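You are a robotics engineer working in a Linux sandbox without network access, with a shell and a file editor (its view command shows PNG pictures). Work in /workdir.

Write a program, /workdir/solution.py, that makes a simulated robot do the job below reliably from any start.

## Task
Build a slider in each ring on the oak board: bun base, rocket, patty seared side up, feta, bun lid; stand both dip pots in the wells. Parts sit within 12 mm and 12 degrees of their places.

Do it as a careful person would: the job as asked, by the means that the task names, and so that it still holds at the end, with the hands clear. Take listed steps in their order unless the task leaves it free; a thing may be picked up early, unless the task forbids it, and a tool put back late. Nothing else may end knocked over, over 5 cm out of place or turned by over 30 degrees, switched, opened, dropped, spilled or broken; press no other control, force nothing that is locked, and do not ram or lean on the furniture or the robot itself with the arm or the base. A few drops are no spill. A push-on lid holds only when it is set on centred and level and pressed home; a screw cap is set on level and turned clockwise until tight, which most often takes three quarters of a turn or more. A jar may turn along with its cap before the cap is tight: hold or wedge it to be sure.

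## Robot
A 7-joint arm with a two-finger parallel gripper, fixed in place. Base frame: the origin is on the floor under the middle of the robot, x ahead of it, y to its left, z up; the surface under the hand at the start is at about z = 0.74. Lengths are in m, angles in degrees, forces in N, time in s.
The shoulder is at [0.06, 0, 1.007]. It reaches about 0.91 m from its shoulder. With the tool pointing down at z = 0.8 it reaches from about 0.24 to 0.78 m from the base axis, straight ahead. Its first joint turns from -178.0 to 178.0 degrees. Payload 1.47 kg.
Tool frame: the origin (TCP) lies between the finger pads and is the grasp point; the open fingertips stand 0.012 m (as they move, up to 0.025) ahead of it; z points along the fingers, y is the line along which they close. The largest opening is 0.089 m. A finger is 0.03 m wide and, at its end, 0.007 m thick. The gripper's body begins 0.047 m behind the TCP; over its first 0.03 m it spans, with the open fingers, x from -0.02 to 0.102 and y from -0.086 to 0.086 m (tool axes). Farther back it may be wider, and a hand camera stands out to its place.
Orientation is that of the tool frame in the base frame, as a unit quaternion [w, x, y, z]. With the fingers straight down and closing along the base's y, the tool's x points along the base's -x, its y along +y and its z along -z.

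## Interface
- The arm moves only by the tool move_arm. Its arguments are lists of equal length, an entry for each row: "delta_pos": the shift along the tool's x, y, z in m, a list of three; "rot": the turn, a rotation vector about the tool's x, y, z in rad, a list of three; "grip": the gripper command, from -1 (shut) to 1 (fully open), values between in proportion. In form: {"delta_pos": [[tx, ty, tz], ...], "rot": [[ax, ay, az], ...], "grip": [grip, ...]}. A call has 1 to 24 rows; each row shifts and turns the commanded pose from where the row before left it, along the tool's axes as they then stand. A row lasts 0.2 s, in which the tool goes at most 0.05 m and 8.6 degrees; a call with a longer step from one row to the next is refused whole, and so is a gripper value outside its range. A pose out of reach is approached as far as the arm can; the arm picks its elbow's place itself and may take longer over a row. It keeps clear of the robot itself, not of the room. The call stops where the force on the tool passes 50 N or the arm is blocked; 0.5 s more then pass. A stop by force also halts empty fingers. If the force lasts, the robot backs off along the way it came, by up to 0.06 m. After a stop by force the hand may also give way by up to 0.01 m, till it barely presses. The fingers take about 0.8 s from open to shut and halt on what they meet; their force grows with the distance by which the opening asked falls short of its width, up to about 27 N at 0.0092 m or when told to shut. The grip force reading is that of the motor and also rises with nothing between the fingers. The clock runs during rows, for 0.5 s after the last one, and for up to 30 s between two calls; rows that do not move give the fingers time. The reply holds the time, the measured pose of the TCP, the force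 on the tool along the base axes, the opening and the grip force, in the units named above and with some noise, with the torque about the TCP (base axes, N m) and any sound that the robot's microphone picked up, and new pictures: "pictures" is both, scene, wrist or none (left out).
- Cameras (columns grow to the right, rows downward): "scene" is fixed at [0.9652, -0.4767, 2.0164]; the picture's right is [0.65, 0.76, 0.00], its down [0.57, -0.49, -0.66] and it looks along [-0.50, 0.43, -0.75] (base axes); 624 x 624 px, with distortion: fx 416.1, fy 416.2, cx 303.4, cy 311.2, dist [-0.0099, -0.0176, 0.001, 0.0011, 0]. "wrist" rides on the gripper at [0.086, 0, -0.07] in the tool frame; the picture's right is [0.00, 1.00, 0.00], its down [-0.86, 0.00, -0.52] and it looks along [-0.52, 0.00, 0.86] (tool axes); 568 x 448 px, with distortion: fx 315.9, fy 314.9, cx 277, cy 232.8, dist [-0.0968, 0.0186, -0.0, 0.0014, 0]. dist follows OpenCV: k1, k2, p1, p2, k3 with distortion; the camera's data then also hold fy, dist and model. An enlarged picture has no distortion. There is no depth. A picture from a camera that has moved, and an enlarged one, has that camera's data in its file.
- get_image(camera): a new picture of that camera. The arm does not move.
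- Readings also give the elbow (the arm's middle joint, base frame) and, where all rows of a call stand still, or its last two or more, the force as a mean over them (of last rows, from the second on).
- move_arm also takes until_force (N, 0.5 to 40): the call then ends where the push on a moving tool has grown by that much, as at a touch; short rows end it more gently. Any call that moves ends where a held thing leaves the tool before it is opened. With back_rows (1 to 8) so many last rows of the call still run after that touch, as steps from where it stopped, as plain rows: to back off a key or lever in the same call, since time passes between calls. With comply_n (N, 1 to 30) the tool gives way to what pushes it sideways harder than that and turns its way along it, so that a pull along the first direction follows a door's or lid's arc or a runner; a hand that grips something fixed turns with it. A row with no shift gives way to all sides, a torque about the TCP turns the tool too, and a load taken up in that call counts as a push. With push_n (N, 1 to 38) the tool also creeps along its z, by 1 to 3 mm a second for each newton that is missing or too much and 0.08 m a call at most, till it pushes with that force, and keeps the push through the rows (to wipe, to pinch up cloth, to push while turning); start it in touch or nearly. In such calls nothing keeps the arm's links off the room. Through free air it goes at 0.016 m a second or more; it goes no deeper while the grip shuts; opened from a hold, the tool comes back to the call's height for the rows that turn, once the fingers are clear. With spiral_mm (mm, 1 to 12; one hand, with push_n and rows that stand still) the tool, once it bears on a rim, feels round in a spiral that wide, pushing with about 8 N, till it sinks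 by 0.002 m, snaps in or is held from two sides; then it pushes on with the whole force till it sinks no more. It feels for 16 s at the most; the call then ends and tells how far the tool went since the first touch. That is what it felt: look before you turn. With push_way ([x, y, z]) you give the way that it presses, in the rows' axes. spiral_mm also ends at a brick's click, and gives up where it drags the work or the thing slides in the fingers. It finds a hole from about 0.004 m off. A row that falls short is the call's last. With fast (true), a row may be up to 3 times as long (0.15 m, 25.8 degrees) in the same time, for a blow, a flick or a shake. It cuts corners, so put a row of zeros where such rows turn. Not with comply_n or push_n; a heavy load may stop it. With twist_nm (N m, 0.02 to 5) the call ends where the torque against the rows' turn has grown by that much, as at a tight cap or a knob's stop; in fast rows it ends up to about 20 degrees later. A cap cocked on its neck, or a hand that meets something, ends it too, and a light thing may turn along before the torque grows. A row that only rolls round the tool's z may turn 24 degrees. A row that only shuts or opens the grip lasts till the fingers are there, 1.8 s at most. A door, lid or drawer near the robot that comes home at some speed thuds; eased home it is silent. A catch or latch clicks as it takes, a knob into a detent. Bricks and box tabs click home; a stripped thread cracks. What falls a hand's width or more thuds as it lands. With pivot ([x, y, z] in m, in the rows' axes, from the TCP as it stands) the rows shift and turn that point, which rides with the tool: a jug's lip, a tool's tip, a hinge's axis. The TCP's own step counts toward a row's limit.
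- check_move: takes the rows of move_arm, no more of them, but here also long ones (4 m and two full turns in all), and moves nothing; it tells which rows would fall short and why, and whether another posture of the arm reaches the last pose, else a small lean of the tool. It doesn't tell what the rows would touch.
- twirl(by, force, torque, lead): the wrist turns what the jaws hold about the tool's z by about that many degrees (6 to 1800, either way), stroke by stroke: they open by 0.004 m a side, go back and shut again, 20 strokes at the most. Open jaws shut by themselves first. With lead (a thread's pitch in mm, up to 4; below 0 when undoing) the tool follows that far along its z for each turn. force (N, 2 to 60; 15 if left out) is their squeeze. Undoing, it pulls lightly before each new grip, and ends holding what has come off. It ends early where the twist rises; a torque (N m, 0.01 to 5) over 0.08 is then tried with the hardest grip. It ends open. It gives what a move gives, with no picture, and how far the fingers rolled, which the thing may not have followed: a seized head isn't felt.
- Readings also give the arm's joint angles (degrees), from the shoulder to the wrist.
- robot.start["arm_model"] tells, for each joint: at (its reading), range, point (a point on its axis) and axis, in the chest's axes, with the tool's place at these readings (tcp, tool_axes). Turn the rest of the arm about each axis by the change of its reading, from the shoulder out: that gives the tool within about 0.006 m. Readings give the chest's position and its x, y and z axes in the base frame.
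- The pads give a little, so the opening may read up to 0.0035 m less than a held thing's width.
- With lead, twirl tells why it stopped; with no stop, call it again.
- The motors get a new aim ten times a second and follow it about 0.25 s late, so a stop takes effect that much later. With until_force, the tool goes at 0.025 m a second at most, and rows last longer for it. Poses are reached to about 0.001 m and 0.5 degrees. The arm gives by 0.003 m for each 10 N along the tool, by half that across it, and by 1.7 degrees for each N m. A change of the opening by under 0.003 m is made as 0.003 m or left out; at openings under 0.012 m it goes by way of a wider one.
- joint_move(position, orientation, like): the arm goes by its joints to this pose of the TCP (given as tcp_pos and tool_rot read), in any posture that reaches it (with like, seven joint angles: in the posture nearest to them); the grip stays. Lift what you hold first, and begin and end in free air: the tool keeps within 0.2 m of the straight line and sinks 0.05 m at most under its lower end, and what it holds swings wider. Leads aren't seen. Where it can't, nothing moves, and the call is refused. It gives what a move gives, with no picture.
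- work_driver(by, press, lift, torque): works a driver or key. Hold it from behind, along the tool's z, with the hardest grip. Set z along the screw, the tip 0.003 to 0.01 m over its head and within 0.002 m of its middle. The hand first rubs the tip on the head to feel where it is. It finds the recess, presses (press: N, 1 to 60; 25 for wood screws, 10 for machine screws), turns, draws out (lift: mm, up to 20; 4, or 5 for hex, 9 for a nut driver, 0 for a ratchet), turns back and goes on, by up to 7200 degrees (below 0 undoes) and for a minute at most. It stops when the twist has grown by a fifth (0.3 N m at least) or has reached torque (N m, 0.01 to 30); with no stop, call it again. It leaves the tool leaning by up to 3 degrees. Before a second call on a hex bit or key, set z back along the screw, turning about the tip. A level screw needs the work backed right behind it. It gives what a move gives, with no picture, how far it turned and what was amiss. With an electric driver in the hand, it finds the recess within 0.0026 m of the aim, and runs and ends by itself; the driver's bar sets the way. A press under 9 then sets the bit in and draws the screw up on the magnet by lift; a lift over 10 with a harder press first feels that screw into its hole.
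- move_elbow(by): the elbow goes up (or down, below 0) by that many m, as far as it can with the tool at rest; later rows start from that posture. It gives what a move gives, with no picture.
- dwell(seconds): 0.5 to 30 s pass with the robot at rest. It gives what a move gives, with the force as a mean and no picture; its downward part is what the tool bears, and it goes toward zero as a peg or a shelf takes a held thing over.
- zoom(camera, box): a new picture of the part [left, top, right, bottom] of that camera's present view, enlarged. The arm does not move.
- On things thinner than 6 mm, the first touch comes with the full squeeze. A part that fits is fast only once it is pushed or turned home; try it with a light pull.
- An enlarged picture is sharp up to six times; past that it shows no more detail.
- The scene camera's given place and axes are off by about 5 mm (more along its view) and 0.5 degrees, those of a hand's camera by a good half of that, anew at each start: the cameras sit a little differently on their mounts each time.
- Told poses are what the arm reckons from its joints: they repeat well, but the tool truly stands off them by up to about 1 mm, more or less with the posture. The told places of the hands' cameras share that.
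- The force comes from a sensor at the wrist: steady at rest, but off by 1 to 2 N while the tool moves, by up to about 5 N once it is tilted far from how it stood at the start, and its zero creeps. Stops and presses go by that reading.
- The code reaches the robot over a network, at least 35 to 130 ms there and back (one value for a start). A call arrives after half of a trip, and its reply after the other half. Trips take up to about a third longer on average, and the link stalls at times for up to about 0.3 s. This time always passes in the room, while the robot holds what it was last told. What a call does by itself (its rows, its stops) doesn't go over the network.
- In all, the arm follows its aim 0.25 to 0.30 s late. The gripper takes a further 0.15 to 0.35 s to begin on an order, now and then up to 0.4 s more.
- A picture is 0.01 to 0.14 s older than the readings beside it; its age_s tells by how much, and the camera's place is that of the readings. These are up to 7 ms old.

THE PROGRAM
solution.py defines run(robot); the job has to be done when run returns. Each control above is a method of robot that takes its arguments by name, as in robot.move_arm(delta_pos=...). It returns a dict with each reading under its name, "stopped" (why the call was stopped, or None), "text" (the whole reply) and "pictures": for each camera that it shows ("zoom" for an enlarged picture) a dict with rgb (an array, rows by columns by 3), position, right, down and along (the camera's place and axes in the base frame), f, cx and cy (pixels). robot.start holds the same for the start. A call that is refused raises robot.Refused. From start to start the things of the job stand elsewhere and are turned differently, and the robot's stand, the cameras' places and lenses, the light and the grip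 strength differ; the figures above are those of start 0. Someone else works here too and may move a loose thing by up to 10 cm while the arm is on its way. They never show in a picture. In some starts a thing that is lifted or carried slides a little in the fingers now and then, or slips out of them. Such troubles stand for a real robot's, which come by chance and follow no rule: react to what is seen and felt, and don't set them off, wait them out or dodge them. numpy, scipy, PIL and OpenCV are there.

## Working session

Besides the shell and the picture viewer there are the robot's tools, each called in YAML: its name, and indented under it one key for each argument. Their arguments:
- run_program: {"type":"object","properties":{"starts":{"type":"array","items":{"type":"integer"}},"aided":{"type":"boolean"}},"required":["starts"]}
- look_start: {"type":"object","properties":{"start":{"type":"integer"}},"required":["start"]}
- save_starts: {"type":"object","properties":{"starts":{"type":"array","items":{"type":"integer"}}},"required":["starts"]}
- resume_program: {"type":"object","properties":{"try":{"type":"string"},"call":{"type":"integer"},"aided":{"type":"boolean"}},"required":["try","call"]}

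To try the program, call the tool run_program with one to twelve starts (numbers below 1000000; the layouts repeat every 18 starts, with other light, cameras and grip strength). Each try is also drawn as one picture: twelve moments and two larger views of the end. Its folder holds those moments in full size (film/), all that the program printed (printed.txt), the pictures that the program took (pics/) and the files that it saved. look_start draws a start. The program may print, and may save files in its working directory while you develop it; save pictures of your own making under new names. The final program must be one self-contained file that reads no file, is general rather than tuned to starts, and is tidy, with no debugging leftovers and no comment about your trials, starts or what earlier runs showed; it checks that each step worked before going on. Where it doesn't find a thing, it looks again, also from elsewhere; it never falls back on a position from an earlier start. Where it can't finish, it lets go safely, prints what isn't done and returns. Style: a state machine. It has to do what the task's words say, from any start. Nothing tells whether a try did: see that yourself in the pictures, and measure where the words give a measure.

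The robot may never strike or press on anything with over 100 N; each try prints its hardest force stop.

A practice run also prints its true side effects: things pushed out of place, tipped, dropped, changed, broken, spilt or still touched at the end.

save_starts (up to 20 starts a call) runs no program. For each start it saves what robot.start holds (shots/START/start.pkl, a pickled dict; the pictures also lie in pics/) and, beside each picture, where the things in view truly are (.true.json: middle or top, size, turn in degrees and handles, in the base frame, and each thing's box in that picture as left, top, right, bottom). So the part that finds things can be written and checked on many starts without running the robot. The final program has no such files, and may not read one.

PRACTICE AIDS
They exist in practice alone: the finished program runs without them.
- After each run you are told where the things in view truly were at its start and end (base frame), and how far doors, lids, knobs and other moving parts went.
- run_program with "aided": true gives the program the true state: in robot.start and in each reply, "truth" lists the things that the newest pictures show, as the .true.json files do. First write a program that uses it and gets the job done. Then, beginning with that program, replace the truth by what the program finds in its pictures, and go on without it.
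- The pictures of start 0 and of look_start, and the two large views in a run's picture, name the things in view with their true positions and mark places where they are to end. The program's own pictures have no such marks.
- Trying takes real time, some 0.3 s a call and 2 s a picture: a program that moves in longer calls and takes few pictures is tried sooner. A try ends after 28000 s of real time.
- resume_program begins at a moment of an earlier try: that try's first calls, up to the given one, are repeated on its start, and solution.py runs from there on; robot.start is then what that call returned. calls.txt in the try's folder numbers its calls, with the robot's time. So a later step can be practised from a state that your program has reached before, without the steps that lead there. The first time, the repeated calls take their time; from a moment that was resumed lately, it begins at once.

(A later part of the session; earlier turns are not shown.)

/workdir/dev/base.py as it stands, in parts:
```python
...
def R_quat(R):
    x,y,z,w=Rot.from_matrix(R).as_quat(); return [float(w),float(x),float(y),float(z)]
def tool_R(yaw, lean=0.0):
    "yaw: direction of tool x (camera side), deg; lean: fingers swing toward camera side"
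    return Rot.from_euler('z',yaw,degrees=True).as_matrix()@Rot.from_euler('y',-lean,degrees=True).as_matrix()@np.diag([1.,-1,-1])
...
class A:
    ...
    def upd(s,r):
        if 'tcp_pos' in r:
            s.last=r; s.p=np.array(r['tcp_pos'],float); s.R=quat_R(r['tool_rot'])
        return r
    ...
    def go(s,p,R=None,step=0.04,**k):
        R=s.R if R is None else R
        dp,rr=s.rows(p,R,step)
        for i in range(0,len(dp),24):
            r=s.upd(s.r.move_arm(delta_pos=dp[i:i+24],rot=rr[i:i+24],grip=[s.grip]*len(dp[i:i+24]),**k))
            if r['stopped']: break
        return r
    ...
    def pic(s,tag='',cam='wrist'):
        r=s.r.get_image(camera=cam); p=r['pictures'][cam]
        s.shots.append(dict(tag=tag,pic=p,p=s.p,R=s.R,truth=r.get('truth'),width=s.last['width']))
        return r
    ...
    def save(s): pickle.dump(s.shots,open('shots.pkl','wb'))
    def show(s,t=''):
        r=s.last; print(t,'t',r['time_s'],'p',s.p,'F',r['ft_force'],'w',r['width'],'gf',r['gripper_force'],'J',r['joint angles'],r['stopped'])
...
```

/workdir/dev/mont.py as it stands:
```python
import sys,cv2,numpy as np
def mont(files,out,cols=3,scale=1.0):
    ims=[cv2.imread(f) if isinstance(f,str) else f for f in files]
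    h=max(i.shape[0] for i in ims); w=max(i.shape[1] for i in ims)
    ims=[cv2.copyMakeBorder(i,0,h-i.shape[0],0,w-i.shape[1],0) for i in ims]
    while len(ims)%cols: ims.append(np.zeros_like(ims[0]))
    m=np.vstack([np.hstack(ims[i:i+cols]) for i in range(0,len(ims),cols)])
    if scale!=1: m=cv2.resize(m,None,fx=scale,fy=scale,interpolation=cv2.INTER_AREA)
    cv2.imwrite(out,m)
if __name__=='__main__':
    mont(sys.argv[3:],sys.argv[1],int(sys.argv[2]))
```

View /workdir/tmp/m1.png

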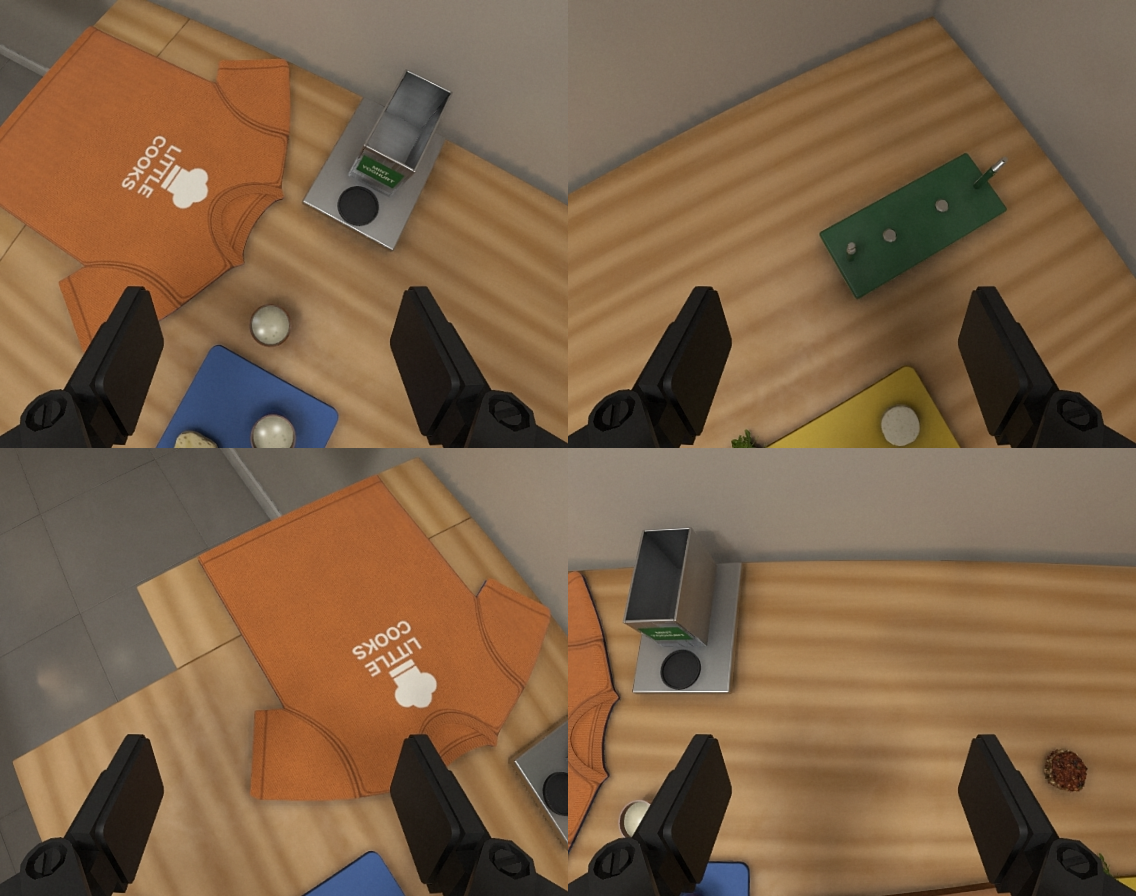

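```bash
cd /workdir; cat dev/base.py > solution.py; cat >> solution.py <<'E'
SH=np.array([0.06,0,1.007])
def wrist(p,R):
    z=R[:,2]; a=np.array(p)-0.247*z-SH; u=a-z*(a@z); n=np.linalg.norm(u)
    return np.linalg.norm(a-0.076*u/n), (a-0.076*u/n)
def azim(p): return np.degrees(np.arctan2(p[1],p[0]-0.06))
CAM=np.array([0.086,0,-0.07]); AX=np.array([-0.518,0,0.855])
def look_pose(t,dist,dyaw=0,leans=(31,25,20,15,10,5,0,36,42)):
    for lean in leans:
        R=tool_R(azim(t)+dyaw,lean); p=np.array(t)-dist*(R@AX)-R@CAM
        d,w=wrist(p,R)
        if 0.24<d<0.635 and w[:2]@(np.array(t[:2])-SH[:2])/np.linalg.norm(np.array(t[:2])-SH[:2])>0.12: return p,R
    return None
def run(robot):
    a=A(robot)
    home=lambda: a.upd(robot.joint_move(position=[0.50,0,1.0],orientation=R_quat(tool_R(0,0)),like=[0,-7,0,119,0,68,0]))
    home()
    things=[]
    def note(r):
        for t in r['truth']:
            if not any(u['name']==t['name'] and np.linalg.norm(np.subtract(u['centre'],t['centre']))<0.01 for u in things): things.append(t)
    for az in (0,-28,-56,28,56):
        R=tool_R(az,31); c=np.array([0.06+0.5*np.cos(np.radians(az)),0.5*np.sin(np.radians(az)),1.25])
        if az==28: a.go([0.52,0,1.15],tool_R(0,31))
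        a.go(c-R@CAM,R,step=0.048); a.show('survey'); note(a.pic('survey'))
    b=[t for t in things if t['name'].startswith('oak')][0]; bc=np.array(b['centre'])+[0,0,0.009]
    for dy,leans,dist in [(80,(31,),0.30),(0,(0,),0.32),(-80,(31,),0.30),(0,(31,25,20,15,10),0.28)]:
        q=look_pose(bc,dist,dy,leans)
        if q is None: print('no board look',dy); continue
        a.go(*q,step=0.048); a.show('board'); note(a.pic('board'))
    items=sorted([t for t in things if t['size'][0]<0.06 and t['name'] in('bun base','bun lid','rocket tuft','goat patty','feta slice','dip pot')],key=lambda t:azim(t['centre']))
    for t in items:
        q=look_pose(t['centre'],0.24)
        if q is None: print('no look',t); continue
        a.go(*q,step=0.048); r=a.pic('close '+t['name']); a.shots[-1]['target']=t
    print(len(items),sorted(set(t['name'] for t in things)))
    a.save()
E
```

```text
(no output)
```

run_program:
  starts: [16,17,3]
  aided: true

```text
start 16: the program ran to its end; ended at 62 s after 54 calls; force stops 0; side effects: none; picture: runs/006_start16/film.png
truly, at the start (base frame, m): oak tasting board middle [0.54, 0.019, 0.749], turned -84.0 degrees; bun base middle [0.368, 0.334, 0.756], turned 90.0 degrees; bun base middle [0.443, 0.369, 0.756], turned 9.0 degrees; bun base middle [0.36, 0.415, 0.748], turned 39.0 degrees; rocket tuft middle [0.385, -0.185, 0.751], turned 94.0 degrees; rocket tuft middle [0.501, -0.21, 0.753], turned 126.0 degrees; rocket tuft middle [0.591, -0.273, 0.753], turned 51.0 degrees; goat patty middle [0.422, -0.323, 0.757], turned -76.0 degrees; goat patty middle [0.752, -0.121, 0.749], turned 75.0 degrees; feta slice middle [0.459, -0.409, 0.753], turned 84.0 degrees; feta slice middle [0.593, -0.357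, 0.753], turned 169.0 degrees; feta slice middle [0.506, -0.327, 0.753], turned 0.0 degrees; bun lid middle [0.433, 0.252, 0.759], turned 169.0 degrees; bun lid middle [0.539, 0.385, 0.758], turned 5.0 degrees; bun lid middle [0.522, 0.286, 0.759], turned -170.0 degrees; dip pot middle [0.719, 0.298, 0.758], turned 148.0 degrees
truly, at the end (base frame, m): oak tasting board middle [0.54, 0.019, 0.749], turned -84.0 degrees; bun base middle [0.368, 0.334, 0.756], turned 90.0 degrees; bun base middle [0.443, 0.369, 0.756], turned 9.0 degrees; bun base middle [0.36, 0.415, 0.748], turned 39.0 degrees; goat patty middle [0.752, -0.121, 0.749], turned 75.0 degrees; bun lid middle [0.433, 0.252, 0.759], turned 169.0 degrees; bun lid middle [0.539, 0.385, 0.758], turned 5.0 degrees; bun lid middle [0.522, 0.286, 0.759], turned -170.0 degrees; dip pot middle [0.719, 0.298, 0.758], turned 148.0 degrees; dip pot middle [0.618, 0.297, 0.766], turned 38.0 degrees; bun board middle [0.497, 0.29, 0.744], turned -90.0 degrees
truly, parts that move: brown carton left bottom flap turns from 90 (shut) to 0 (open) degrees: 0 at the start, 0 to 0 on the way, 0 at the end
survey t 5.1 p [ 0.5226 -0.      1.145 ] F [0.1, -0.1, 0.0] w 0.0888 gf 0.2 J [-1.7, -25.6, 1.4, 124.4, 0.7, 50.5, -0.3] None
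survey t 7.6 p [ 0.4684 -0.217   1.1461] F [-0.3, 0.3, 0.1] w 0.0888 gf 0.0 J [-16.6, -26.3, -9.1, 124.6, -6.6, 50.3, 5.1] None
survey t 9.5 p [ 0.3187 -0.3834  1.1452] F [0.5, 0.1, 0.1] w 0.0888 gf 0.1 J [-31.8, -27.5, -19.1, 124.2, -14.3, 51.5, 10.6] None
survey t 14.9 p [0.4682 0.2181 1.1454] F [-0.8, 0.2, -0.2] w 0.0888 gf 0.1 J [14.7, -26.1, 10.9, 124.2, 7.3, 50.8, -5.4] None
survey t 17.5 p [0.3207 0.383  1.146 ] F [0.2, 0.1, 0.1] w 0.0888 gf 0.0 J [30.0, -27.7, 20.2, 124.1, 15.3, 51.6, -11.5] None
board t 21.2 p [ 0.5337 -0.0156  0.9523] F [0.0, 0.2, 0.1] w 0.0888 gf 0.0 J [28.0, 6.1, -44.9, 117.3, 38.0, 69.0, -116.5] None
board t 24.4 p [0.6198 0.0225 0.9622] F [0.0, -0.1, 0.0] w 0.0888 gf 0.1 J [41.4, 24.1, -47.2, 94.6, 18.5, 69.6, -12.0] None
board t 27.6 p [0.5328 0.0533 0.9534] F [-0.3, 0.1, -0.3] w 0.0888 gf 0.1 J [90.5, 13.0, -74.8, 119.0, -21.5, 60.8, 104.9] None
board t 31.3 p [0.5028 0.0171 0.9331] F [-0.5, 0.1, -0.3] w 0.0888 gf 0.1 J [73.4, -51.5, -68.8, 147.3, -77.6, 46.2, 52.2] None
17 ['bun base', 'bun board', 'bun lid', 'dip pot', 'feta slice', 'filling board', 'goat patty', 'oak tasting board', 'rocket tuft']

start 17: the program ran to its end; ended at 62 s after 54 calls; force stops 0; side effects: none; picture: runs/006_start17/film.png
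truly, at the start (base frame, m): oak tasting board middle [0.594, 0.123, 0.749], turned -88.0 degrees; bun base middle [0.391, 0.464, 0.756], turned -105.0 degrees; bun base middle [0.542, 0.557, 0.748], turned -154.0 degrees; bun base middle [0.59, 0.434, 0.756], turned -176.0 degrees; rocket tuft middle [0.611, -0.09, 0.753], turned 11.0 degrees; rocket tuft middle [0.758, -0.05, 0.745], turned -121.0 degrees; goat patty middle [0.466, -0.21, 0.757], turned 150.0 degrees; goat patty middle [0.552, -0.21, 0.757], turned -163.0 degrees; goat patty middle [0.81, -0.199, 0.749], turned -138.0 degrees; bun lid middle [0.382, 0.381, 0.759], turned 154.0 degrees; bun lid middle [0.504, 0.347, 0.759], turned -143.0 degrees; bun lid middle [0.59, 0.347, 0.759], turned -96.0 degrees; dip pot middle [0.678, 0.362, 0.766], turned 93.0 degrees; dip pot middle [0.767, 0.446, 0.758], turned -154.0 degrees; bun board middle [0.547, 0.39, 0.744], turned -90.0 degrees
truly, at the end (base frame, m): oak tasting board middle [0.594, 0.123, 0.749], turned -88.0 degrees; bun base middle [0.391, 0.464, 0.756], turned -105.0 degrees; bun base middle [0.542, 0.557, 0.748], turned -154.0 degrees; bun base middle [0.59, 0.434, 0.756], turned -176.0 degrees; goat patty middle [0.466, -0.21, 0.757], turned 150.0 degrees; goat patty middle [0.552, -0.21, 0.757], turned -163.0 degrees; goat patty middle [0.81, -0.199, 0.749], turned -138.0 degrees; bun lid middle [0.382, 0.381, 0.759], turned 154.0 degrees; bun lid middle [0.504, 0.347, 0.759], turned -143.0 degrees; bun lid middle [0.59, 0.347, 0.759], turned -96.0 degrees; dip pot middle [0.678, 0.362, 0.766], turned 93.0 degrees; dip pot middle [0.767, 0.446, 0.758], turned -154.0 degrees; bun board middle [0.547, 0.39, 0.744], turned -90.0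 degrees
survey t 5.2 p [ 0.5217 -0.0003  1.1457] F [0.2, -0.1, -0.5] w 0.0888 gf 0.1 J [0.4, -26.1, -0.3, 124.9, -0.3, 49.9, 0.2] None
survey t 6.9 p [ 0.4676 -0.2173  1.1462] F [-0.2, 0.3, 0.0] w 0.0888 gf 0.1 J [-14.8, -26.4, -10.6, 124.5, -7.5, 50.6, 5.7] None
survey t 8.5 p [ 0.3182 -0.3831  1.1467] F [0.3, 0.2, -0.3] w 0.0888 gf 0.0 J [-30.1, -27.7, -20.3, 123.7, -15.4, 52.3, 11.2] None
survey t 13.0 p [0.4683 0.2176 1.1479] F [0.5, -0.1, 0.4] w 0.0888 gf 0.1 J [14.9, -26.2, 10.5, 124.0, 7.5, 51.0, -5.2] None
survey t 14.6 p [0.3181 0.3828 1.145 ] F [0.8, 0.0, -0.3] w 0.0888 gf 0.1 J [30.3, -28.2, 20.2, 124.7, 15.4, 51.2, -11.3] None
board t 18.0 p [0.597  0.0871 0.9549] F [0.5, -0.3, 0.3] w 0.0888 gf 0.0 J [20.9, 18.3, -27.1, 101.0, 40.9, 72.9, -114.5] None
board t 21.9 p [0.6718 0.1406 0.9618] F [0.2, 0.0, 0.1] w 0.0888 gf 0.0 J [38.2, 37.7, -38.5, 72.5, 22.9, 77.4, -12.5] None
board t 25.1 p [0.5797 0.1567 0.9536] F [0.1, 0.4, -0.3] w 0.0888 gf 0.1 J [87.7, 38.9, -73.9, 103.7, 7.2, 61.5, 82.6] None
board t 27.9 p [0.5579 0.1143 0.933 ] F [0.2, 0.1, -0.3] w 0.0888 gf 0.0 J [148.1, 6.5, -133.7, 141.4, 15.5, 12.4, -11.8] None
17 ['bun base', 'bun board', 'bun lid', 'dip pot', 'feta slice', 'filling board', 'goat patty', 'oak tasting board', 'rocket tuft']

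start 3: the program ran to its end; ended at 66 s after 54 calls; force stops 0; side effects: none; picture: runs/006_start3/film.png
truly, at the start (base frame, m): oak tasting board middle [0.449, 0.01, 0.749], turned -89.0 degrees; bun base middle [0.217, 0.347, 0.754], turned 105.0 degrees; bun base middle [0.415, 0.451, 0.748], turned 175.0 degrees; bun base middle [0.44, 0.333, 0.756], turned -176.0 degrees; rocket tuft middle [0.251, -0.175, 0.749], turned -29.0 degrees; rocket tuft middle [0.395, -0.209, 0.753], turned 71.0 degrees; rocket tuft middle [0.671, -0.142, 0.745], turned -10.0 degrees; goat patty middle [0.262, -0.296, 0.754], turned 27.0 degrees; goat patty middle [0.475, -0.375, 0.757], turned 167.0 degrees; goat patty middle [0.496, -0.211, 0.757], turned -101.0 degrees; feta slice middle [0.226, -0.398, 0.745], turned -156.0 degrees; feta slice middle [0.402, -0.397, 0.753], turned -103.0 degrees; feta slice middle [0.548, -0.403, 0.75], turned -100.0 degrees; bun lid middle [0.301, 0.403, 0.755], turned -179.0 degrees; bun lid middle [0.353, 0.326, 0.759], turned -61.0 degrees; bun lid middle [0.44, 0.247, 0.759], turned -96.0 degrees
truly, at the end (base frame, m): oak tasting board middle [0.449, 0.01, 0.749], turned -89.0 degrees; bun base middle [0.217, 0.347, 0.754], turned 105.0 degrees; bun base middle [0.415, 0.451, 0.748], turned 175.0 degrees; bun base middle [0.44, 0.333, 0.756], turned -176.0 degrees; goat patty middle [0.262, -0.296, 0.754], turned 27.0 degrees; goat patty middle [0.475, -0.375, 0.757], turned 167.0 degrees; goat patty middle [0.496, -0.211, 0.757], turned -101.0 degrees; bun lid middle [0.301, 0.403, 0.755], turned -179.0 degrees; bun lid middle [0.353, 0.326, 0.759], turned -61.0 degrees; bun lid middle [0.44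, 0.247, 0.759], turned -96.0 degrees; dip pot middle [0.542, 0.326, 0.766], turned 141.0 degrees; dip pot middle [0.624, 0.317, 0.758], turned 172.0 degrees; bun board middle [0.397, 0.29, 0.744], turned -90.0 degrees
survey t 5.0 p [ 0.5219 -0.      1.1457] F [-0.9, 1.1, -0.2] w 0.0887 gf 0.0 J [0.0, -25.8, 0.0, 124.5, 0.0, 50.4, 0.0] None
survey t 7.5 p [ 0.4686 -0.2162  1.1455] F [-0.7, 0.7, -0.7] w 0.0887 gf 0.1 J [-15.2, -26.5, -10.1, 124.9, -7.5, 50.1, 6.0] None
survey t 9.3 p [ 0.3185 -0.3836  1.1464] F [-1.0, 0.2, -1.0] w 0.0887 gf 0.0 J [-30.3, -27.7, -20.3, 123.9, -14.8, 52.0, 11.0] None
survey t 14.9 p [0.4687 0.2178 1.146 ] F [-0.1, 1.0, 0.4] w 0.0887 gf 0.0 J [14.4, -26.3, 11.0, 124.4, 7.2, 50.4, -5.1] None
survey t 17.5 p [0.3194 0.3817 1.147 ] F [-0.3, 0.7, 0.9] w 0.0887 gf 0.0 J [30.2, -27.9, 20.0, 124.1, 15.7, 51.9, -11.9] None
board t 21.0 p [ 0.4448 -0.024   0.9533] F [0.2, 0.5, 1.5] w 0.0887 gf 0.0 J [34.8, -19.4, -50.9, 136.0, 18.3, 60.9, -105.4] None
board t 25.2 p [0.5291 0.0108 0.9608] F [0.1, 0.1, 0.0] w 0.0887 gf 0.1 J [24.4, 0.7, -23.2, 117.2, 0.5, 62.4, -0.5] None
board t 28.3 p [0.4412 0.0453 0.9535] F [-0.2, 0.3, -1.3] w 0.0887 gf 0.0 J [21.4, -11.7, 1.7, 134.7, -32.7, 67.4, 117.2] None
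board t 31.4 p [0.4464 0.0106 0.9367] F [-0.2, 0.6, 0.0] w 0.0887 gf 0.0 J [36.9, -32.5, -35.9, 153.3, -31.6, 37.6, 23.3] None
17 ['bun base', 'bun board', 'bun lid', 'dip pot', 'feta slice', 'filling board', 'goat patty', 'oak tasting board', 'rocket tuft']
```

```bash
cd /workdir; cat > dev/view.py <<'E'
import sys,pickle,cv2,numpy as np
sys.path.insert(0,'/workdir/dev')
from mont import mont
run,pref,cols,scale=sys.argv[1],sys.argv[2],int(sys.argv[3]),float(sys.argv[4])
S=pickle.load(open(f'/workdir/runs/{run}/shots.pkl','rb'))
ims=[]
for i,s in enumerate(S):
    if any(s['tag'].startswith(p) for p in pref.split(',')):
        im=np.ascontiguousarray(s['pic']['rgb'][...,::-1])
        if len(sys.argv)>5:
            l,t,r,b=map(int,sys.argv[5].split(',')); im=np.ascontiguousarray(im[t:b,l:r])
        cv2.putText(im,f"{i} {s['tag']}",(3,14),0,0.45,(255,255,255),1); ims.append(im)
mont(ims,'/workdir/tmp/m1.png',cols,scale)
E
python3 dev/view.py 006_start16 survey,board 3 1; cp tmp/m1.png tmp/m2.png; python3 dev/view.py 006_start16 close 6 1 177,133,377,333; cp tmp/m1.png tmp/a.png;  python3 dev/view.py 006_start3 close 6 1 177,133,377,333; python3 dev/mont.py tmp/m1.png 1 tmp/a.png tmp/m1.png
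```

```text
(no output)
```

View /workdir/tmp/m2.png

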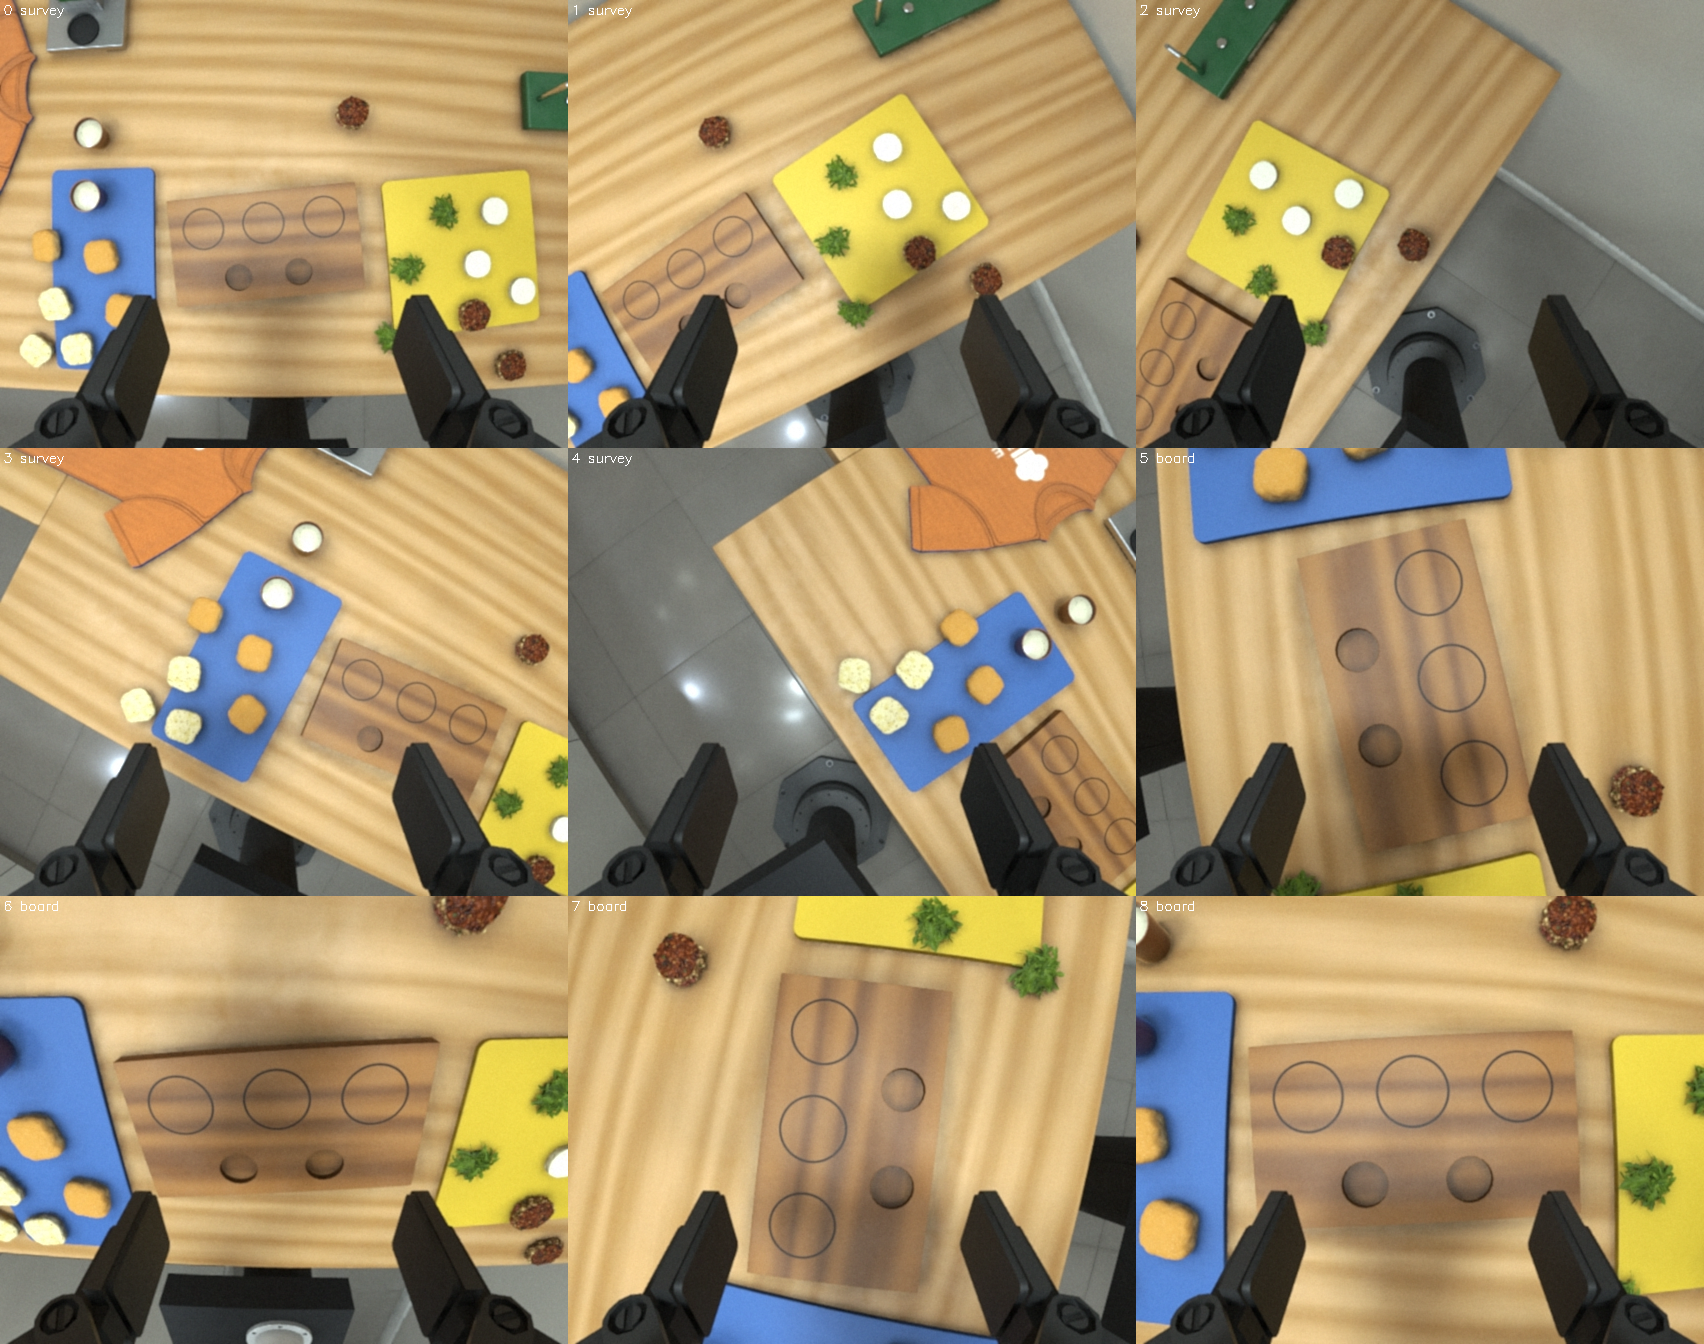

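View /workdir/tmp/m1.png

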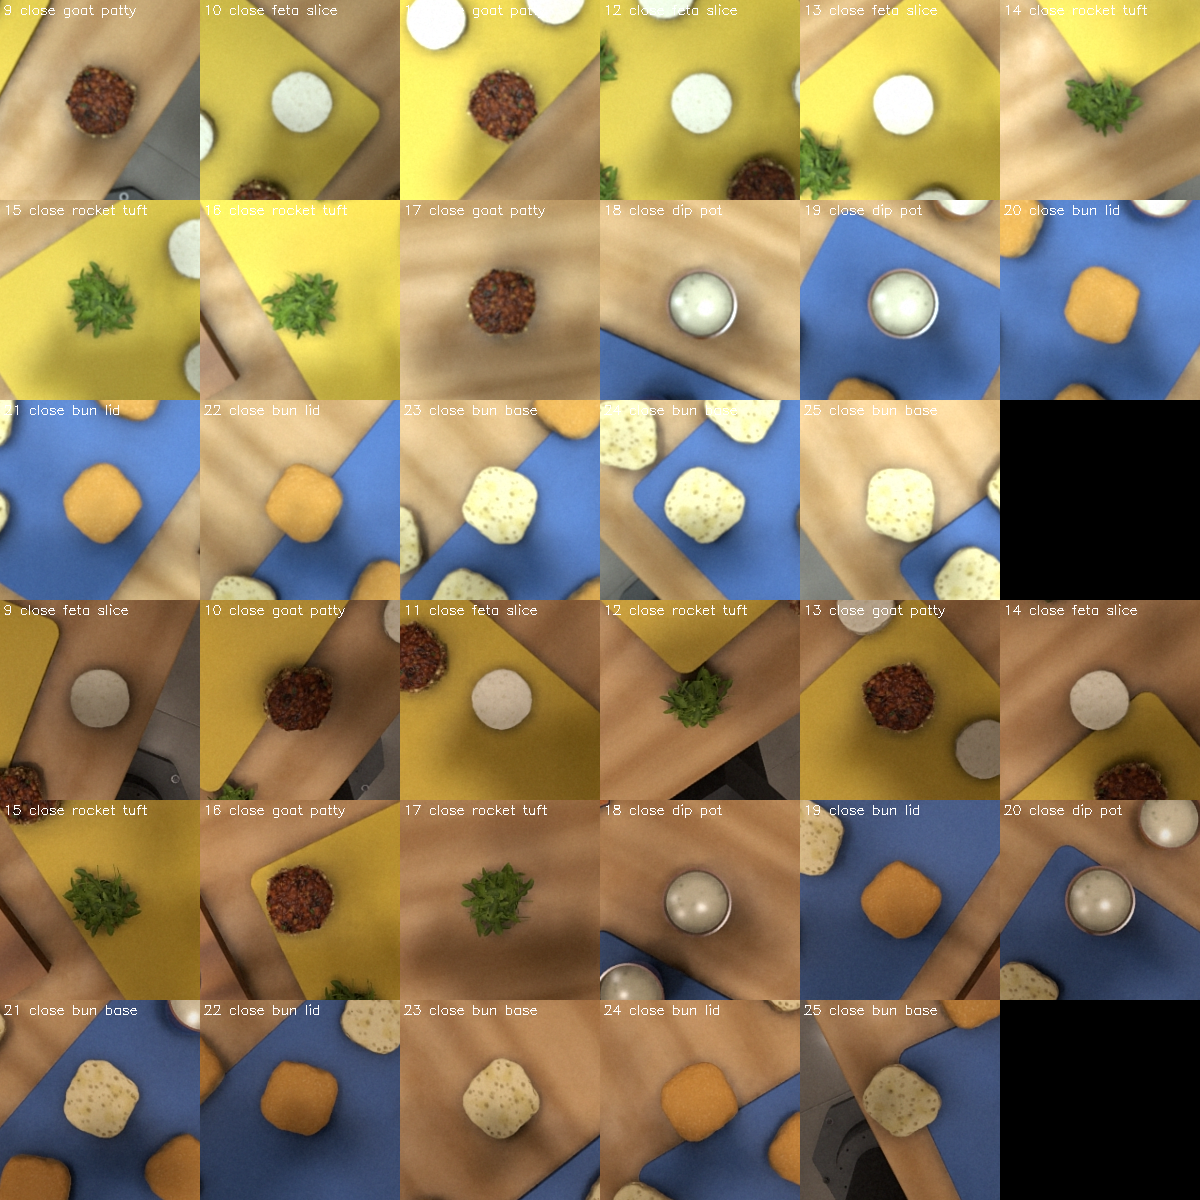

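```bash
cd /workdir; sed -i "s/a.show('survey'); //; s/a.show('board'); //; s/print(len(items),.*/print(len(items))/" solution.py; cp solution.py dev/collect.py
```

```text
(no output)
```

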